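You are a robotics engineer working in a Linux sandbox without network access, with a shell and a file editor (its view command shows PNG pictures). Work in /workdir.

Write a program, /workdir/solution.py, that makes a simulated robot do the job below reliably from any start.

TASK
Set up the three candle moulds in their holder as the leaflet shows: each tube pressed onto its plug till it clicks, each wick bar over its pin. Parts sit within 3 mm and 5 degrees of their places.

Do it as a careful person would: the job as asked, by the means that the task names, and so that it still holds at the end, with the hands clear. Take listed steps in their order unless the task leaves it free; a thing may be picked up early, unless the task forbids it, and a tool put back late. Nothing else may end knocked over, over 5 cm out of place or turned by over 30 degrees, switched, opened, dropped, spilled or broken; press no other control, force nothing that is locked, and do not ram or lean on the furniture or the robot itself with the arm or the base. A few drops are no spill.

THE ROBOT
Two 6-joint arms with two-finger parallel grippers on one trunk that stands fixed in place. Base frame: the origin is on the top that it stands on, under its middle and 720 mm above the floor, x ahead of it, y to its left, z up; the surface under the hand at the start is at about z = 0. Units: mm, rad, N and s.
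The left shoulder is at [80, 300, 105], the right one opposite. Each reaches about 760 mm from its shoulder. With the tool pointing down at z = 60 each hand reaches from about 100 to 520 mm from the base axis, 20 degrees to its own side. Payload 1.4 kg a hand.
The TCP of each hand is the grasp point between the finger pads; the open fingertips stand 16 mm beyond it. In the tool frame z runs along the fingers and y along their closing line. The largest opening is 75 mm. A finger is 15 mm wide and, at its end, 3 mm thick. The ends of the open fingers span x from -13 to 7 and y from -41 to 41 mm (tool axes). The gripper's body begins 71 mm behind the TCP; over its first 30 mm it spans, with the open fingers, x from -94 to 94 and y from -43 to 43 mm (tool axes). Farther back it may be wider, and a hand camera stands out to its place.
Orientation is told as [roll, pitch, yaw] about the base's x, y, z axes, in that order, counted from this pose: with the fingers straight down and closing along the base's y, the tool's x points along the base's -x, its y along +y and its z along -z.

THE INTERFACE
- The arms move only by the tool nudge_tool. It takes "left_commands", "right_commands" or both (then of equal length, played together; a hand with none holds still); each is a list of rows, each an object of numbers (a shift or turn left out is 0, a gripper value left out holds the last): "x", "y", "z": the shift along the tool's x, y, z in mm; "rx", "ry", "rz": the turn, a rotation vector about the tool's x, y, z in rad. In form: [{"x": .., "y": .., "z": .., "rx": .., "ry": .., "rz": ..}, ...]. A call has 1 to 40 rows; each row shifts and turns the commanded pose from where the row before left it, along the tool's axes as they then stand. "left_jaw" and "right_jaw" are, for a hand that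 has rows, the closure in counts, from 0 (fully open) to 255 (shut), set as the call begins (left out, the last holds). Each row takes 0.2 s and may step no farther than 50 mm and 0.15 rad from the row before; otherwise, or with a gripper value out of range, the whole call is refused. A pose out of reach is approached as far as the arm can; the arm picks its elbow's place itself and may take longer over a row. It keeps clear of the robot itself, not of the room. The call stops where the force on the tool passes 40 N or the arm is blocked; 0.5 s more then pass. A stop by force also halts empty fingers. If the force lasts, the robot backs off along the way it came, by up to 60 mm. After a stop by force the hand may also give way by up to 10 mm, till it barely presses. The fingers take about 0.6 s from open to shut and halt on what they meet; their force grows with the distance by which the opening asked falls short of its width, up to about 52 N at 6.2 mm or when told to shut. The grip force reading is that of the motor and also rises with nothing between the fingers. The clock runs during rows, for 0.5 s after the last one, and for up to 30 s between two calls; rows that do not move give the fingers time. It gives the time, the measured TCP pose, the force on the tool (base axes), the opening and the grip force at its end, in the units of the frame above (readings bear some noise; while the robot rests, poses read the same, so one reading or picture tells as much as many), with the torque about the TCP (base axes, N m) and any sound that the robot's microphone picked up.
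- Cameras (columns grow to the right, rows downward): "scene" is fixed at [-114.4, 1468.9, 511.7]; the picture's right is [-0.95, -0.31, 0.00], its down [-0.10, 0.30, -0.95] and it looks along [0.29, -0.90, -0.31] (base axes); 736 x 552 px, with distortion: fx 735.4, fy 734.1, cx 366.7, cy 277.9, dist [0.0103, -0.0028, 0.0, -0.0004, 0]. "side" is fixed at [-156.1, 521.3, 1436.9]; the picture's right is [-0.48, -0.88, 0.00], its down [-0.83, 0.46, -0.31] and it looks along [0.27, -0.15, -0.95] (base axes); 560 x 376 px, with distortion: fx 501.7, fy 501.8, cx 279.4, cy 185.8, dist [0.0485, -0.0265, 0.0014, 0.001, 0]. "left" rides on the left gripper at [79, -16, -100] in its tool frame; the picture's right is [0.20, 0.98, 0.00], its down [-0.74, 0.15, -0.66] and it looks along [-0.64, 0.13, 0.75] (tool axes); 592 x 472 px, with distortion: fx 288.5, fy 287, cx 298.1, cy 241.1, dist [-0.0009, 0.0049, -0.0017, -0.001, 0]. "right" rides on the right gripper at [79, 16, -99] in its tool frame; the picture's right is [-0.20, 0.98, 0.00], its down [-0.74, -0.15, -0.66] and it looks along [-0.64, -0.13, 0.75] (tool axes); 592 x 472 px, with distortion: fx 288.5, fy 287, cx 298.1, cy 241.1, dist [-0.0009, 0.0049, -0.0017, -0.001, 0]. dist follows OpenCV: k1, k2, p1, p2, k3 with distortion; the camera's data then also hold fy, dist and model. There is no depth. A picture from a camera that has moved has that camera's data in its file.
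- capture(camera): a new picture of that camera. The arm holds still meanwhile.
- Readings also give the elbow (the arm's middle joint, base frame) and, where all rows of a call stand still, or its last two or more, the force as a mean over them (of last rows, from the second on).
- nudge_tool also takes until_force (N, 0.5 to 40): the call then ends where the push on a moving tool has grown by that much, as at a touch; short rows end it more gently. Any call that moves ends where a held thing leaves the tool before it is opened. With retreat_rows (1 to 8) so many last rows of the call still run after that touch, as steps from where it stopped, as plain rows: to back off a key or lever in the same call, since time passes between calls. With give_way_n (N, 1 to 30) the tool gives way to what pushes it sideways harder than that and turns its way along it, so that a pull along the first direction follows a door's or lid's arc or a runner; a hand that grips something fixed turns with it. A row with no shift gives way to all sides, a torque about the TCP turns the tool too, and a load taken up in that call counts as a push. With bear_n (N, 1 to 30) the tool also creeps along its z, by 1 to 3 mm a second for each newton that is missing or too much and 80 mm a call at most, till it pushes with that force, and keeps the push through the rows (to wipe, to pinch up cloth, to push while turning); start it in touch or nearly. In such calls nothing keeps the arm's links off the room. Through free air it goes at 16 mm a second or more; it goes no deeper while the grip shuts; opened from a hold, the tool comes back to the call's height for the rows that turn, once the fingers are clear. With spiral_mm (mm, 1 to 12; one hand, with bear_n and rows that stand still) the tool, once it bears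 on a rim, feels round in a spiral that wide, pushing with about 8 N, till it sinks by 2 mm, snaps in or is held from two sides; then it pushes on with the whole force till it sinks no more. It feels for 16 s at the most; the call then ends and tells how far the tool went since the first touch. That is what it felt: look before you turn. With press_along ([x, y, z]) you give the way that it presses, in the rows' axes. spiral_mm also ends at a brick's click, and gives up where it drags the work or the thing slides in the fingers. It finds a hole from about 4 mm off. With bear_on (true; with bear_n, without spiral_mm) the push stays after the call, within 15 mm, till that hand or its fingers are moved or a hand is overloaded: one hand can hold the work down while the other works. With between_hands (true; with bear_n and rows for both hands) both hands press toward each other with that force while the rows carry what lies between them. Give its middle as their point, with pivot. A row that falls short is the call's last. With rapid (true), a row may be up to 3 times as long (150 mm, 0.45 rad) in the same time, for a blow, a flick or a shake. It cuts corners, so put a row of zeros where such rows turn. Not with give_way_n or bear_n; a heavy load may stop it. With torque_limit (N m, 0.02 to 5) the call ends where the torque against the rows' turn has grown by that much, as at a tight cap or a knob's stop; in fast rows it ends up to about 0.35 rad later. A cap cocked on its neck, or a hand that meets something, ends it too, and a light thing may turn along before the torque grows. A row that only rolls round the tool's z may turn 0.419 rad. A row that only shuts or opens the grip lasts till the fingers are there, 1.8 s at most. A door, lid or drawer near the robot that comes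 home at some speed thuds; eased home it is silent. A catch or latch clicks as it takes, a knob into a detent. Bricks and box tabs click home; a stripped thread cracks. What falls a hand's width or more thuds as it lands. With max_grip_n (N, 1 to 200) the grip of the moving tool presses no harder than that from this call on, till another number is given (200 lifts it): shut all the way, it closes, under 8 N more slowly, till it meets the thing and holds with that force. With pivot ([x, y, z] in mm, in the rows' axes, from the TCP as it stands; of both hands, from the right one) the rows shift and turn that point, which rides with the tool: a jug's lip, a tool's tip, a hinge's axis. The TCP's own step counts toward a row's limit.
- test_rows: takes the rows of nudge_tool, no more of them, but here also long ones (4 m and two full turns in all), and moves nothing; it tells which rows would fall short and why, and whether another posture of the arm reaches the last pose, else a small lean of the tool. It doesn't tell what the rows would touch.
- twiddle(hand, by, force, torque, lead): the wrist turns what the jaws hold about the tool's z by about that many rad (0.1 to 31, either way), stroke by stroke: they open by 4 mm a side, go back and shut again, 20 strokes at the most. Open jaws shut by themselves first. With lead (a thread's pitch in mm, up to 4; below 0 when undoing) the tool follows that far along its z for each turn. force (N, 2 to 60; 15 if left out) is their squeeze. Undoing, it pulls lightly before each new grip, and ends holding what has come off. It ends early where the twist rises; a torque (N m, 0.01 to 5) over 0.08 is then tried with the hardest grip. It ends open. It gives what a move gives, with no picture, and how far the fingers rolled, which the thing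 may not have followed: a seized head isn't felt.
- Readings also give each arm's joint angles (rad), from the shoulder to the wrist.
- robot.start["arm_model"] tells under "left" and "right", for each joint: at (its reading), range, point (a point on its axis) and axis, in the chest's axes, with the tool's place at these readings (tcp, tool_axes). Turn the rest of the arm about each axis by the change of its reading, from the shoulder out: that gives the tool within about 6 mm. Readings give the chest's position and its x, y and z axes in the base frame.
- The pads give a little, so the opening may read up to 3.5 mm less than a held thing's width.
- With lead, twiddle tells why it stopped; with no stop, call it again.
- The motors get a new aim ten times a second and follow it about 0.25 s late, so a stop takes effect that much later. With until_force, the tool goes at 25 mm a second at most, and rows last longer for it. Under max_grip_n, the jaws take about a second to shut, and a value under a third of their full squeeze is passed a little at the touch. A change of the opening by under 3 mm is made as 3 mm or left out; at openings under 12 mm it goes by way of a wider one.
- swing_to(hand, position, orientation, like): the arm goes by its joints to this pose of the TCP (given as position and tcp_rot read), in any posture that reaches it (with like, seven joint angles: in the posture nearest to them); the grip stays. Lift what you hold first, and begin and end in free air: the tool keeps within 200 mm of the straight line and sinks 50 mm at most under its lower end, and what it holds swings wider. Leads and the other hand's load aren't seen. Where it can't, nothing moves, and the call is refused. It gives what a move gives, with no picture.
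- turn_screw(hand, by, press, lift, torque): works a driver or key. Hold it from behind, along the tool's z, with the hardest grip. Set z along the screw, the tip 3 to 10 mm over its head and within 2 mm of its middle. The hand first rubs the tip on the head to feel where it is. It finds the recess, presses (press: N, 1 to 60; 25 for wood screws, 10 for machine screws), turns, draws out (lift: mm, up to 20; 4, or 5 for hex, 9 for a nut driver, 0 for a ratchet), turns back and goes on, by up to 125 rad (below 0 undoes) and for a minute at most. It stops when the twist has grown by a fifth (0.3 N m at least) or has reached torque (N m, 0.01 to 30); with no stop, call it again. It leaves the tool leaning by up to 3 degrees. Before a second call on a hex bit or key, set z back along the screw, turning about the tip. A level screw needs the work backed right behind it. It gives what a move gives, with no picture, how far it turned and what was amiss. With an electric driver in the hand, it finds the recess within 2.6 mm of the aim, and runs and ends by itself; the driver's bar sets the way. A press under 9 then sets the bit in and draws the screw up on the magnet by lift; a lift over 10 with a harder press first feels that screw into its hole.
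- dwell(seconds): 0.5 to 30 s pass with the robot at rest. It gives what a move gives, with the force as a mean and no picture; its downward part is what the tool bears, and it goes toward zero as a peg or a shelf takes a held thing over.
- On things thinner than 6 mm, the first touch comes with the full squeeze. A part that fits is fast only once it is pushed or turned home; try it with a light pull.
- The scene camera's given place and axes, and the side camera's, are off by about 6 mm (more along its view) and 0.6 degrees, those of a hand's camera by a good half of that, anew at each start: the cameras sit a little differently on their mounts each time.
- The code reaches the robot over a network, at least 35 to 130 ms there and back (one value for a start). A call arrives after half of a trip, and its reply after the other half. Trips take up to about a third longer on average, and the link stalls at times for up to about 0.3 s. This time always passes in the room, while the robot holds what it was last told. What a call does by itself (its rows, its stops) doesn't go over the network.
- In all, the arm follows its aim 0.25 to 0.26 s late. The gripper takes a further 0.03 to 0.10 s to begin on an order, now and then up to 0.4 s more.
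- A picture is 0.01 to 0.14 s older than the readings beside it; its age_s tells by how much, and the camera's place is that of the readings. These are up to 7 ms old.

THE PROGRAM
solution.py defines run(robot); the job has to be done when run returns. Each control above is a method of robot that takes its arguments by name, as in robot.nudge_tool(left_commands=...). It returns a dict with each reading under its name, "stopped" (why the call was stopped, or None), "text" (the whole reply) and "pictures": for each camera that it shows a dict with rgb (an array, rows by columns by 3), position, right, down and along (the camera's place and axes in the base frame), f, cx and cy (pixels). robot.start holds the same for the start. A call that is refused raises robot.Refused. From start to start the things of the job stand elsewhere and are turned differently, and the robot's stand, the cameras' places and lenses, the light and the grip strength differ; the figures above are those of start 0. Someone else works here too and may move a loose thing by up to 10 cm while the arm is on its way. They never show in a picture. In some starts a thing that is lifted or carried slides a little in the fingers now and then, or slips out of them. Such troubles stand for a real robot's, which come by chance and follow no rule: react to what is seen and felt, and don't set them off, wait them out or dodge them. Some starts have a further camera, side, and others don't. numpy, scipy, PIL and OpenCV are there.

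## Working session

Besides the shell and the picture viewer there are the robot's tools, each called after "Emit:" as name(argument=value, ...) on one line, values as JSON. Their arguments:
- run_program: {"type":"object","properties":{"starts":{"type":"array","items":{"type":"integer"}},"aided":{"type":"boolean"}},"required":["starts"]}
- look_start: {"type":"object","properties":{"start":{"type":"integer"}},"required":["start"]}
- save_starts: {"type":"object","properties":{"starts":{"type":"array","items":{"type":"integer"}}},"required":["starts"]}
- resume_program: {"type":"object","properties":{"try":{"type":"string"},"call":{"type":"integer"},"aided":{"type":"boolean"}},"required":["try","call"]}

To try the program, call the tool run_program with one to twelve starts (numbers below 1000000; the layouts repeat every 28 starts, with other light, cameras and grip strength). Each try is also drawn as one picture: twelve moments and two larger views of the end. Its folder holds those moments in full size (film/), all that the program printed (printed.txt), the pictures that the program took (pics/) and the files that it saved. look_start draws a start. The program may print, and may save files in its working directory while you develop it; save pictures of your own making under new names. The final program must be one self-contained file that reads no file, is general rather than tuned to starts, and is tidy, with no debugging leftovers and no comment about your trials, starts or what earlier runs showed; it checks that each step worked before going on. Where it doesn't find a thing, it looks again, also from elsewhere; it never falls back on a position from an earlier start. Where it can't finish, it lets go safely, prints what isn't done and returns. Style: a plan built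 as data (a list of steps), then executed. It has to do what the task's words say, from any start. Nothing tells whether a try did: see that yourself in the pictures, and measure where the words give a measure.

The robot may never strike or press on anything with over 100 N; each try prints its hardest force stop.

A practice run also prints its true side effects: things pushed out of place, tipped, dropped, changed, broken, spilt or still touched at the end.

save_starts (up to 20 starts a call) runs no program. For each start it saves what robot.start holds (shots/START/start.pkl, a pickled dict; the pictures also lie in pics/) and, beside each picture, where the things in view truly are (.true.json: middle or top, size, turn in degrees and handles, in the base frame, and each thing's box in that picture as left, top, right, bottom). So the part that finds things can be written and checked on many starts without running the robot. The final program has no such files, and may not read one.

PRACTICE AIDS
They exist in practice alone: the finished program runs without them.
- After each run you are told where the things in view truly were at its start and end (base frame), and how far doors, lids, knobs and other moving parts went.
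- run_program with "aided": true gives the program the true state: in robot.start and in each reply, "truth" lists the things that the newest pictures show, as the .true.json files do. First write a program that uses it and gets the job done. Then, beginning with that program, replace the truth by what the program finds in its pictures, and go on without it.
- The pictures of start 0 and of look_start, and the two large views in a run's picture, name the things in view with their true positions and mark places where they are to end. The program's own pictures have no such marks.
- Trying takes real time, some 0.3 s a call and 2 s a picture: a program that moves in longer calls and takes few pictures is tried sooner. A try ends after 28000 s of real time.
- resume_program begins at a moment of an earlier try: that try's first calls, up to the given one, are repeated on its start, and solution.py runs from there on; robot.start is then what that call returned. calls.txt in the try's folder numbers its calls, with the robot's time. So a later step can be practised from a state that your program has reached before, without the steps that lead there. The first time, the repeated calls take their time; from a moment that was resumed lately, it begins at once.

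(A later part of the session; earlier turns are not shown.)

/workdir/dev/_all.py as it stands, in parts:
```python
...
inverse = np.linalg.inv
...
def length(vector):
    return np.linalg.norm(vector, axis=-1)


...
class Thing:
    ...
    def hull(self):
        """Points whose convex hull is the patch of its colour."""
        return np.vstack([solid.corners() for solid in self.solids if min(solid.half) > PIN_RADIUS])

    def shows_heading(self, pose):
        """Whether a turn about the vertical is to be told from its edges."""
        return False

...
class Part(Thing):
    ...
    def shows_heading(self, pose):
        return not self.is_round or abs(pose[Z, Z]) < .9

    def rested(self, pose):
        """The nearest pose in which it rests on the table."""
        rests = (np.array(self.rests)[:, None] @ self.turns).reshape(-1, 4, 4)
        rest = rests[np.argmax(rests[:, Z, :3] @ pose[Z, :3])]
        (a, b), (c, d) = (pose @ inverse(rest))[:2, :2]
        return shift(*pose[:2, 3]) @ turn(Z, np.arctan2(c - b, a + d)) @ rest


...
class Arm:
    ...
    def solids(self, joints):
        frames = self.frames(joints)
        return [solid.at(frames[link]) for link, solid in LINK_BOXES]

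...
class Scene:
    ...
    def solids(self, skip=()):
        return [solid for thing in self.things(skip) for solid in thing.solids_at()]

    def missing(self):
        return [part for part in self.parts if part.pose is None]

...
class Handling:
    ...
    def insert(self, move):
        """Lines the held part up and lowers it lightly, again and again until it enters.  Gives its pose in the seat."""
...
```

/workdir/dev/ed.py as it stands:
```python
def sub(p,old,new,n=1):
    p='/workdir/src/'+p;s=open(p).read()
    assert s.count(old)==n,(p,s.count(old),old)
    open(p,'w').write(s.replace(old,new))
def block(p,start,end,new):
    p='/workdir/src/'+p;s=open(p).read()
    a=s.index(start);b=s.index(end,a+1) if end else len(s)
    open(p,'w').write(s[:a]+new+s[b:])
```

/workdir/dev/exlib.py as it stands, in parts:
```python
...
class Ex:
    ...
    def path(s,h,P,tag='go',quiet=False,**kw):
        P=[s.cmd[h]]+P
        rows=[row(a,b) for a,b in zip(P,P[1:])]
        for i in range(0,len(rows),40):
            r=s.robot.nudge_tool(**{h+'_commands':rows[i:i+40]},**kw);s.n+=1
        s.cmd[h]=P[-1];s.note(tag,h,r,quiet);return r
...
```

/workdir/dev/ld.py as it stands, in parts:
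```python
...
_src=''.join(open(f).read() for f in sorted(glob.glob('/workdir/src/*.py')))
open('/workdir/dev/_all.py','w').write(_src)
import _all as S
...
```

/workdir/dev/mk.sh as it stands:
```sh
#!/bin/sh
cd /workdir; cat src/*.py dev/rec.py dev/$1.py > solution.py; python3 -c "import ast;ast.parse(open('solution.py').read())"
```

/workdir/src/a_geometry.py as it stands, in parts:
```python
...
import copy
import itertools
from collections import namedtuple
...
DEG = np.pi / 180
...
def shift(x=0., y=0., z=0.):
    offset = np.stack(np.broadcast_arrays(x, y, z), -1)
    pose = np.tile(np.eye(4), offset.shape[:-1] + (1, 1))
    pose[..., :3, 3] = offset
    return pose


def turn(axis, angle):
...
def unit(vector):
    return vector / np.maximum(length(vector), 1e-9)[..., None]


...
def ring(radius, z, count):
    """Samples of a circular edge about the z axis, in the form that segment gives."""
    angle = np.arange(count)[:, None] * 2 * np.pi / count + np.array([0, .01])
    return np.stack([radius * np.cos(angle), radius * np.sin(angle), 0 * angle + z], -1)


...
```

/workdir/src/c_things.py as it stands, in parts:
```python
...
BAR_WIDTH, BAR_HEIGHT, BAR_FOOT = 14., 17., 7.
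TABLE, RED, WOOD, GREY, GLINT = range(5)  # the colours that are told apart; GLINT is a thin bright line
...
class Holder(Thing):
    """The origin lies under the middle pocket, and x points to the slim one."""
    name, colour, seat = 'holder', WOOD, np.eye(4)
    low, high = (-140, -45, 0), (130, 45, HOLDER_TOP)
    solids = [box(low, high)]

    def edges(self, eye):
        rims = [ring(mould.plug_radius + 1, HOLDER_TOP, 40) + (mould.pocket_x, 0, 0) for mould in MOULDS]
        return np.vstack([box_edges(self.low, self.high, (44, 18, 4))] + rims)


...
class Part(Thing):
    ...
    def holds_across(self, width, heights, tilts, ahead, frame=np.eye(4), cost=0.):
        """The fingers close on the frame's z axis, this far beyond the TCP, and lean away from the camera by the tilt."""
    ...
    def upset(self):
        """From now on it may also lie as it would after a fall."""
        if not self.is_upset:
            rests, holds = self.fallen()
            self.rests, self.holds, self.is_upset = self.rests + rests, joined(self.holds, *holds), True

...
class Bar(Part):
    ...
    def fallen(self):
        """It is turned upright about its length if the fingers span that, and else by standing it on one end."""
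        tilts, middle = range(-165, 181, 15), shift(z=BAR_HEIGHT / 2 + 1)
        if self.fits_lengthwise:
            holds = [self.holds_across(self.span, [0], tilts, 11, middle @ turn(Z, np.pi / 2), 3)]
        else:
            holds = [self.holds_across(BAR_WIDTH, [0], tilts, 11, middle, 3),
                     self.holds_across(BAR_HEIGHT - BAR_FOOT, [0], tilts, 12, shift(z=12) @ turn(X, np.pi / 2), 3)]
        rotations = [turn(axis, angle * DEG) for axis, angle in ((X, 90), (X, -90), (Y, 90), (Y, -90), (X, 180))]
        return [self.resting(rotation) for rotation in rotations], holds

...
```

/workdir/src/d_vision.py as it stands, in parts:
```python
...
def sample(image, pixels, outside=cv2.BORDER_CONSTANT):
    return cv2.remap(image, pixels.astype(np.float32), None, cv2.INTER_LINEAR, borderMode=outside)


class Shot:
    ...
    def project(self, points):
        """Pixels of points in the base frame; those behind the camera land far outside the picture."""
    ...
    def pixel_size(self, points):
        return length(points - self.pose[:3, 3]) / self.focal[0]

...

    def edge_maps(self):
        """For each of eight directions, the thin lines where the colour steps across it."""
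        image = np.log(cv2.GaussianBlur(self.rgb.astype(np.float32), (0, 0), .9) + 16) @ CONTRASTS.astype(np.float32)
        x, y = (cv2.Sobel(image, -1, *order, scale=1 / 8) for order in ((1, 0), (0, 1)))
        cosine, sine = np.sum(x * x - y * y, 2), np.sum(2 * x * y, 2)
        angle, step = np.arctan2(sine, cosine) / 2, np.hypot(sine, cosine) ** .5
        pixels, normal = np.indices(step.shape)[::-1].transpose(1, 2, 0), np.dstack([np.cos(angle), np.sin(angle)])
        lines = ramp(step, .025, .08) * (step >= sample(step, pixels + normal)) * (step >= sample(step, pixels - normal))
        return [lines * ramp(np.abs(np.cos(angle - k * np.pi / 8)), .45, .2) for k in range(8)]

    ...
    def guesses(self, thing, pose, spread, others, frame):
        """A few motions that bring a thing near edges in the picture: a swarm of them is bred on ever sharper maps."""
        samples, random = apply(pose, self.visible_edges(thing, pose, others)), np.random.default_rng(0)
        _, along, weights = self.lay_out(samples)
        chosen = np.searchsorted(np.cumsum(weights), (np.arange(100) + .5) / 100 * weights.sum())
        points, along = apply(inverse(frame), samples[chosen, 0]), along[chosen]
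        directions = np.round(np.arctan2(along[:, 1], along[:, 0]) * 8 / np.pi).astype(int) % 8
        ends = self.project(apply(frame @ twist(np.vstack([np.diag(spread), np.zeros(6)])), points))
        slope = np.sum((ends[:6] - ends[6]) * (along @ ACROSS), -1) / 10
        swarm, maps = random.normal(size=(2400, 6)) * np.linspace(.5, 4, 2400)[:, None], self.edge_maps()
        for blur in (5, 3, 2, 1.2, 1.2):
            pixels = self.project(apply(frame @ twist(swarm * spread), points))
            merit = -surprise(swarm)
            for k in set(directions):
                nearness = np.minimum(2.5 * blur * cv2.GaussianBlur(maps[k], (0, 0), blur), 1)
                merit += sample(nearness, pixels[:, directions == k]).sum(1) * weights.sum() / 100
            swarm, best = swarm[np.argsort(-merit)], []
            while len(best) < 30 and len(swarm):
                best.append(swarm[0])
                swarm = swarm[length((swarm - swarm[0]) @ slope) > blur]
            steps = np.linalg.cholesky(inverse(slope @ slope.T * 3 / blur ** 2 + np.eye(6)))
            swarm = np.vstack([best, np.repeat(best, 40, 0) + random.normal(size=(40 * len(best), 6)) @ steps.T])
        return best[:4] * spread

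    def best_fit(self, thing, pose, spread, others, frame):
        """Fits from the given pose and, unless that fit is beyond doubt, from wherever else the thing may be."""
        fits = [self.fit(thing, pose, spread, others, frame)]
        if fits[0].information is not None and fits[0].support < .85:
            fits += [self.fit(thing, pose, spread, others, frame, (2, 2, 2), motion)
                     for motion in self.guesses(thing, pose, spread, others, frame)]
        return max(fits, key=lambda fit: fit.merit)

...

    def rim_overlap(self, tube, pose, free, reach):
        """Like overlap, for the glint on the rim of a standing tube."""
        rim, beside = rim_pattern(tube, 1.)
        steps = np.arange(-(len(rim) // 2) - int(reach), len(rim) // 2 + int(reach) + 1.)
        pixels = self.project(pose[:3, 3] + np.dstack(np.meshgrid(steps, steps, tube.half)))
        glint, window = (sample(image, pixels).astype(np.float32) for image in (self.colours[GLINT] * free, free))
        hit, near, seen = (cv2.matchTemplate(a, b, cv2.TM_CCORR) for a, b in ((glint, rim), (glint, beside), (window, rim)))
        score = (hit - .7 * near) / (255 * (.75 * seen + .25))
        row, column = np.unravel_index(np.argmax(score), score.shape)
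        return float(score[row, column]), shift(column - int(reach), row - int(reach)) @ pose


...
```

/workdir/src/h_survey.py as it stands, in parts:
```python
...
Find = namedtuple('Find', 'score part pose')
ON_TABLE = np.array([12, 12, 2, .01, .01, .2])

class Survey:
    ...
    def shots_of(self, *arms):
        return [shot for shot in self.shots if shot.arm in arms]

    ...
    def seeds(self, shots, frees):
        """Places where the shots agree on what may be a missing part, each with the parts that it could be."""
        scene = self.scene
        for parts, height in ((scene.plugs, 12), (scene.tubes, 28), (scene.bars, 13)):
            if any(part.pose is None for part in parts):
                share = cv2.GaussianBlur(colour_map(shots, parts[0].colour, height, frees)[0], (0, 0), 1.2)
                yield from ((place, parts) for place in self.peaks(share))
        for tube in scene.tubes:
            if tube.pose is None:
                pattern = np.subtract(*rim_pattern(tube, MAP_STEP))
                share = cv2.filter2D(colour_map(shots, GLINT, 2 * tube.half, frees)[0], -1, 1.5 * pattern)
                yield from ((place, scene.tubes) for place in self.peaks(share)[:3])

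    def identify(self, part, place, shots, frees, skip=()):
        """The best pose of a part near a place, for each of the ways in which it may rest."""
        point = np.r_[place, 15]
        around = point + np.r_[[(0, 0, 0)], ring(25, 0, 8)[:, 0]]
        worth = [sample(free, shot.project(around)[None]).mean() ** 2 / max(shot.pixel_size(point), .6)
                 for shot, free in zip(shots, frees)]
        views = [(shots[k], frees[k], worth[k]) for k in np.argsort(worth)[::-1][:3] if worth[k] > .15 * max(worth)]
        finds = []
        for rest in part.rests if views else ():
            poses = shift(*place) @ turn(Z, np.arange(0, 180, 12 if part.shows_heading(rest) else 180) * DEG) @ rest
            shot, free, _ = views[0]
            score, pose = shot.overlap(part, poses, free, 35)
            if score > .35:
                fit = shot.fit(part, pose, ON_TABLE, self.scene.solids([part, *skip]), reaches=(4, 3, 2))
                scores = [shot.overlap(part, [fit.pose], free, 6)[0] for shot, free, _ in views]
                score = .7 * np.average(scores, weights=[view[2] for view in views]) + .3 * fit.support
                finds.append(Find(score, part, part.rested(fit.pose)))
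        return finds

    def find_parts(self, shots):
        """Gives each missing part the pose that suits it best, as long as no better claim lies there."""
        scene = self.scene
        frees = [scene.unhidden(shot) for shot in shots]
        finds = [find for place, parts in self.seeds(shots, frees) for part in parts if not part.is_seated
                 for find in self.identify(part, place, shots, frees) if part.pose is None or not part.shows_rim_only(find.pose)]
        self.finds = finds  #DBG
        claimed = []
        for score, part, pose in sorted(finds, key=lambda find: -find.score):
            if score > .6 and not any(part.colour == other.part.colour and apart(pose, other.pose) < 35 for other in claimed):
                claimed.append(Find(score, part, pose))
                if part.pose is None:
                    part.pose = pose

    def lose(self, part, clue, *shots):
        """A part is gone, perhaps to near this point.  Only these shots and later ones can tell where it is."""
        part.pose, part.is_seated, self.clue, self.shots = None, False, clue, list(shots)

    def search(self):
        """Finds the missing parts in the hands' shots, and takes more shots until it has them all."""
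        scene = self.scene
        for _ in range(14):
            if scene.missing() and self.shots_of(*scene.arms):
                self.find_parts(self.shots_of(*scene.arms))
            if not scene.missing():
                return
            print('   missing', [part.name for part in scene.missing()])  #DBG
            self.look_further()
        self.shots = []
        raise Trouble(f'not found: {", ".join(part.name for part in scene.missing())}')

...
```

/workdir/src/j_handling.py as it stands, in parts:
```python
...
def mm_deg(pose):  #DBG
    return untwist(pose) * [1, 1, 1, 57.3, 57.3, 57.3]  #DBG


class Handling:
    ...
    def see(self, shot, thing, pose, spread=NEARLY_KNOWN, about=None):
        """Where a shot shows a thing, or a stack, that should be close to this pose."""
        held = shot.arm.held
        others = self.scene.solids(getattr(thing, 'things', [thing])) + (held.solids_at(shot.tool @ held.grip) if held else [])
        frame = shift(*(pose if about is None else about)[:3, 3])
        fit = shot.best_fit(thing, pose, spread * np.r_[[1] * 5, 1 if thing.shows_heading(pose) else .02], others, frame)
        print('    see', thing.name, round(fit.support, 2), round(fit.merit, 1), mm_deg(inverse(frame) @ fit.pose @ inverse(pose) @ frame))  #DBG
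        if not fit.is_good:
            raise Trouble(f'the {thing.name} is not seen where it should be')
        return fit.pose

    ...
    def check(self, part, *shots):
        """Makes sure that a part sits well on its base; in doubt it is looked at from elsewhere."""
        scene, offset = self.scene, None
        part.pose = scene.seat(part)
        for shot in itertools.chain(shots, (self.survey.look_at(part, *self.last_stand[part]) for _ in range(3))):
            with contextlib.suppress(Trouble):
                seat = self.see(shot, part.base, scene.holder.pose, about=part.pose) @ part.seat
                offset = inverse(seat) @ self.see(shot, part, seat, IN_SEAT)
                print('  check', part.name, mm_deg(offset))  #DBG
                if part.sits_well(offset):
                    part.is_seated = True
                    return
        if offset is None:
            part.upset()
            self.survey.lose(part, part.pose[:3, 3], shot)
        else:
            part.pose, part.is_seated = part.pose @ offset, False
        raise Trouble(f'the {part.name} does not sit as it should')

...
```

```bash
cd /workdir; cat > /tmp/e.py <<'E'
import sys;sys.path.insert(0,'/workdir/dev')
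from ed import *
block('h_survey.py',"    def identify(self","    def find_parts(",'''    def identify(self, part, place, shots, frees, skip=()):
        """The best pose of a part near a place, for each of the ways in which it may rest."""
        point, others = np.r_[place, 15], self.scene.solids([part, *skip])
        around = point + np.r_[[(0, 0, 0)], ring(25, 0, 8)[:, 0]]
        worth = np.array([sample(free, shot.project(around)[None]).mean() ** 2 * np.sqrt(max(unit(shot.pose[:3, 3] - point)[Z], 0))
                          / max(shot.pixel_size(point), .9) for shot, free in zip(shots, frees)])
        best = [k for k in np.argsort(-worth)[:3] if worth[k] > .15 * worth.max()]
        for rest in part.rests:
            for first in best[:2]:
                overlap, pose = shots[first].locate(part, shift(*place) @ rest, frees[first])
                if overlap > .33:
                    fit = shots[first].best_fit(part, pose, ON_TABLE, others)
                    pose = part.rested(fit.pose)
                    overlaps = [shots[k].overlap(part, [pose], frees[k], 7)[0] for k in best]
                    yield Find((np.average(overlaps, weights=worth[best]) + fit.support) / 2, part, pose)
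                    if fit.support > .75 or overlap > .7:
                        break

''')
sub('h_survey.py',"ON_TABLE = np.array([12, 12, 2, .01, .01, .2])","ON_TABLE = np.array([7, 7, 1.5, .008, .008, .1])")
sub('h_survey.py',"""        for parts, height in ((scene.plugs, 12), (scene.tubes, 28), (scene.bars, 13)):""","""        for parts, height, blur in ((scene.plugs, 12, 1.2), (scene.tubes, 28, 2.5), (scene.bars, 13, 1.2)):""")
sub('h_survey.py',"(0, 0), 1.2)","(0, 0), blur)")
sub('d_vision.py',"    def rim_overlap(self",'''    def locate(self, part, pose, free):
        """Slides and turns a part on the table, first widely and then finely, to where its colour is."""
        for reach, headings in ((30 + np.ptp(part.hull(), axis=0).max() / 5, np.arange(0, 180, 12)), (14, np.arange(-8, 9, 4))):
            poses = np.repeat([pose], len(headings), 0)
            poses[:, :3, :3] = turn(Z, headings * DEG)[:, :3, :3] @ pose[:3, :3]
            overlap, pose = self.overlap(part, poses if part.shows_heading(pose) else [pose], free, reach)
        return overlap, pose

    def rim_overlap(self''')
sub('d_vision.py',"""    def edge_maps(self):""","""    @functools.cached_property
    def edge_maps(self):""")
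sub('d_vision.py',"self.edge_maps()","self.edge_maps")
sub('a_geometry.py',"import itertools","import functools\nimport itertools")
sub('d_vision.py',"""    def best_fit(self, thing, pose, spread, others, frame):
        \"\"\"Fits from the given pose and, unless that fit is beyond doubt, from wherever else the thing may be.\"\"\"
""","""    def best_fit(self, thing, pose, spread, others, frame=None):
        \"\"\"Fits from the given pose and, unless that fit is beyond doubt, from wherever else the thing may be.\"\"\"
        frame = shift(*pose[:3, 3]) if frame is None else frame
""")
E
python3 /tmp/e.py; OMP_NUM_THREADS=1 python3 dev/f4.py find
```

```text
start10 54 find n=22 | stout plug 0.86/0.56 d0 | mid plug 0.87/0.65 d0 | slim plug 0.84/0.70 d0 | stout tube 0.90/0.67 d0 | mid tube 0.93/0.63 d1 | slim tube 0.91/0.58 d2 | long bar 0.95/0.72 d0 | mid bar 0.89/0.83 d0 | short bar 0.92/0.78 d0 t=14.6
start10 426 find n=1 | stout tube 0.51/0.00 NO old-no t=4.2
start10 428 find n=2 | stout tube 0.64/0.00 old-no t=5.9
start10 432 find n=3 | stout tube 0.64/0.00 old-no t=6.1
start10 434 find n=4 | stout tube 0.68/0.00 old-no t=5.6
start3 62 find n=25 | stout plug 0.75/0.58 d0 | mid plug 0.84/0.60 d0 | slim plug 0.82/0.72 d0 | stout tube 0.88/0.64 d1 | mid tube 0.92/0.65 d0 | slim tube 0.91/0.75 d5 | long bar 0.94/0.85 d0 | mid bar 0.95/0.77 d2 | short bar 0.88/0.79 d0 t=30.9
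start3 234 find n=1 | mid tube 0.80/0.39 d1 t=2.0
start3 490 find n=1 | slim tube 0.48/0.46 NO old-no t=3.8
start3 492 find n=2 | slim tube 0.61/0.45 old-no t=5.9
start3 494 find n=3 | slim tube 0.61/0.45 old-no t=6.2
start3 496 find n=4 | slim tube 0.61/0.45 old-no t=5.9
start3 506 find n=8 | slim tube 0.62/0.42 old-no t=5.4
start3 524 find n=1 | slim tube 0.66/0.28 old-no t=0.5
start3 526 find n=2 | slim tube 0.60/0.31 old-no t=1.9
start3 528 find n=3 | slim tube 0.60/0.31 old-no t=1.9
start3 530 find n=4 | slim tube 0.53/0.36 NO t=2.6
start3 538 find n=1 | slim tube 0.56/0.46 NO old-no t=1.8
start3 541 find n=2 | slim tube 0.66/0.61 old-no t=6.1
start3 543 find n=3 | slim tube 0.68/0.61 old-no t=8.1
start3 545 find n=4 | slim tube 0.68/0.61 old-no t=8.1
start3 553 find n=8 | slim tube 0.73/0.46 old-no t=7.4
start36 68 find n=27 | stout plug 0.88/0.62 d0 | mid plug 0.86/0.72 d0 | slim plug 0.82/0.65 d6 | stout tube 0.98/0.64 d3 | mid tube 0.93/0.63 d2 | slim tube 0.85/0.79 d9 | long bar 0.91/0.71 d0 | mid bar 0.89/0.77 d1 | short bar 0.92/0.72 d0 t=24.4
start36 280 find n=1 | slim tube 0.85/0.45 d1 t=1.2
start36 398 find n=1 | mid bar 0.54/0.51 NO t=7.5
start4 49 find n=19 | stout plug 0.84/0.51 d0 | mid plug 0.77/0.68 d4 | slim plug 0.82/0.67 d0 | stout tube 0.88/0.58 d0 | mid tube 0.90/0.71 d7 | slim tube 0.98/0.64 d2 | long bar 0.96/0.70 d3 | mid bar 0.88/0.75 d0 | short bar 0.93/0.70 d0 t=19.8
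start4 303 find n=1 | slim tube 0.78/0.55 old-no t=1.6
start4 306 find n=2 | slim tube 0.84/0.55 old-no t=2.6
start4 308 find n=3 | slim tube 0.90/0.55 old-no t=2.5
start4 312 find n=4 | slim tube 0.90/0.46 old-no t=3.1
start4 322 find n=8 | slim tube 0.92/0.46 d2 t=3.7
start4 336 find n=1 | slim tube 0.77/0.60 old-no t=1.8
start4 339 find n=2 | slim tube 0.85/0.46 old-no t=0.8
start4 341 find n=3 | slim tube 0.88/0.43 d4 t=0.8
start6 53 find n=21 | stout plug 0.90/0.53 d0 | mid plug 0.75/0.61 d0 | slim plug 0.68/0.66 d0 | stout tube 0.89/0.60 d0 | mid tube 0.89/0.82 d9 | slim tube 0.96/0.75 d2 | long bar 0.90/0.77 d0 | mid bar 0.94/0.73 d0 | short bar 0.91/0.80 d0 t=21.3
start6 273 find n=1 | slim tube 0.72/0.57 old-no t=0.9
start6 276 find n=2 | slim tube 0.94/0.57 old-no t=1.0
start6 279 find n=3 | slim tube 0.94/0.57 old-no t=1.1
start6 281 find n=4 | slim tube 0.94/0.27 old-no t=0.9
start6 290 find n=8 | slim tube 0.95/0.00 old-no t=0.5
start6 311 find n=1 | slim tube 0.72/0.48 old-no t=0.9
start6 314 find n=2 | slim tube 0.87/0.48 old-no t=0.6
start6 316 find n=3 | slim tube 0.87/0.00 old-no t=0.2
start6 318 find n=4 | slim tube 0.87/0.00 old-no t=0.2
start6 326 find n=8 | slim tube 0.87/0.31 old-no t=1.6
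start6 347 find n=1 | slim tube 0.96/0.00 d0 t=0.4
start7 55 find n=22 | stout plug 0.89/0.55 d0 | mid plug 0.80/0.71 d0 | slim plug 0.85/0.59 d0 | stout tube 0.95/0.57 d0 | mid tube 0.92/0.58 d0 | slim tube 0.87/0.54 d2 | long bar 0.90/0.67 d0 | mid bar 0.86/0.72 d2 | short bar 0.88/0.67 d0 t=18.5
start7 202 find n=1 | mid tube 0.84/0.00 d3 t=1.1
```

```bash
cd /workdir; cat > /tmp/e.py <<'E'
import sys;sys.path.insert(0,'/workdir/dev')
from ed import *
sub('d_vision.py',"""        frame = shift(*pose[:3, 3]) if frame is None else frame
        fits = [""","""        frame = shift(*pose[:3, 3]) if frame is None else frame
        if frame[Z, Z] == 1 and not thing.shows_heading(pose):
            spread = spread * [1, 1, 1, 1, 1, .02]
        fits = [""")
sub('j_handling.py',"spread * np.r_[[1] * 5, 1 if thing.shows_heading(pose) else .02], others","spread, others")
sub('c_things.py',"name, colour, seat = 'holder', WOOD, np.eye(4)","name, colour, seat, is_seated = 'holder', WOOD, np.eye(4), True")
sub('h_survey.py',"ON_TABLE = np.array([7, 7, 1.5, .008, .008, .1])\n","ON_TABLE = np.array([7, 7, 1.5, .008, .008, .1])\nON_BASE = np.array([6, 6, 3, .06, .06, .35])\n")
sub('h_survey.py',"    def lose(self",'''    def find_on_base(self, part, shot):
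        """A part that was lost near its seat may have come down in it, or askew on its base."""
        seat = self.scene.seat(part)
        if self.clue is not None and length(self.clue[:2] - seat[:2, 3]) < 80 and all(thing.is_seated for thing in part.base.things):
            fit = shot.best_fit(part, seat, ON_BASE, self.scene.solids())
            print('    on base', part.name, round(fit.support, 2), round(fit.merit, 1), mm_deg(inverse(seat) @ fit.pose))  #DBG
            if fit.support > .68 and fit.merit > 5:
                part.pose = fit.pose

    def lose(self''')
sub('h_survey.py',"""            if scene.missing() and self.shots_of(*scene.arms):
                self.find_parts(self.shots_of(*scene.arms))
""","""            shots = self.shots_of(*scene.arms)
            for part in scene.missing() if shots else ():
                self.find_on_base(part, shots[-1])
            if scene.missing() and shots:
                self.find_parts(shots)
""")
sub('c_things.py',"""        rotations = [turn(axis, angle * DEG)""","""        holds += [self.holds_across(BAR_WIDTH, [15], range(-50, 66, 10), 10, shift(end * (self.span / 2 - 11)), 4) for end in (-1, 1)]
        rotations = [turn(axis, angle * DEG)""")
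sub('j_handling.py',"""        if offset is None:
            part.upset()
            self.survey.lose""","""        part.upset()
        if offset is None:
            self.survey.lose""")
E
python3 /tmp/e.py; dev/mk.sh x3
```

```text
(no output)
```

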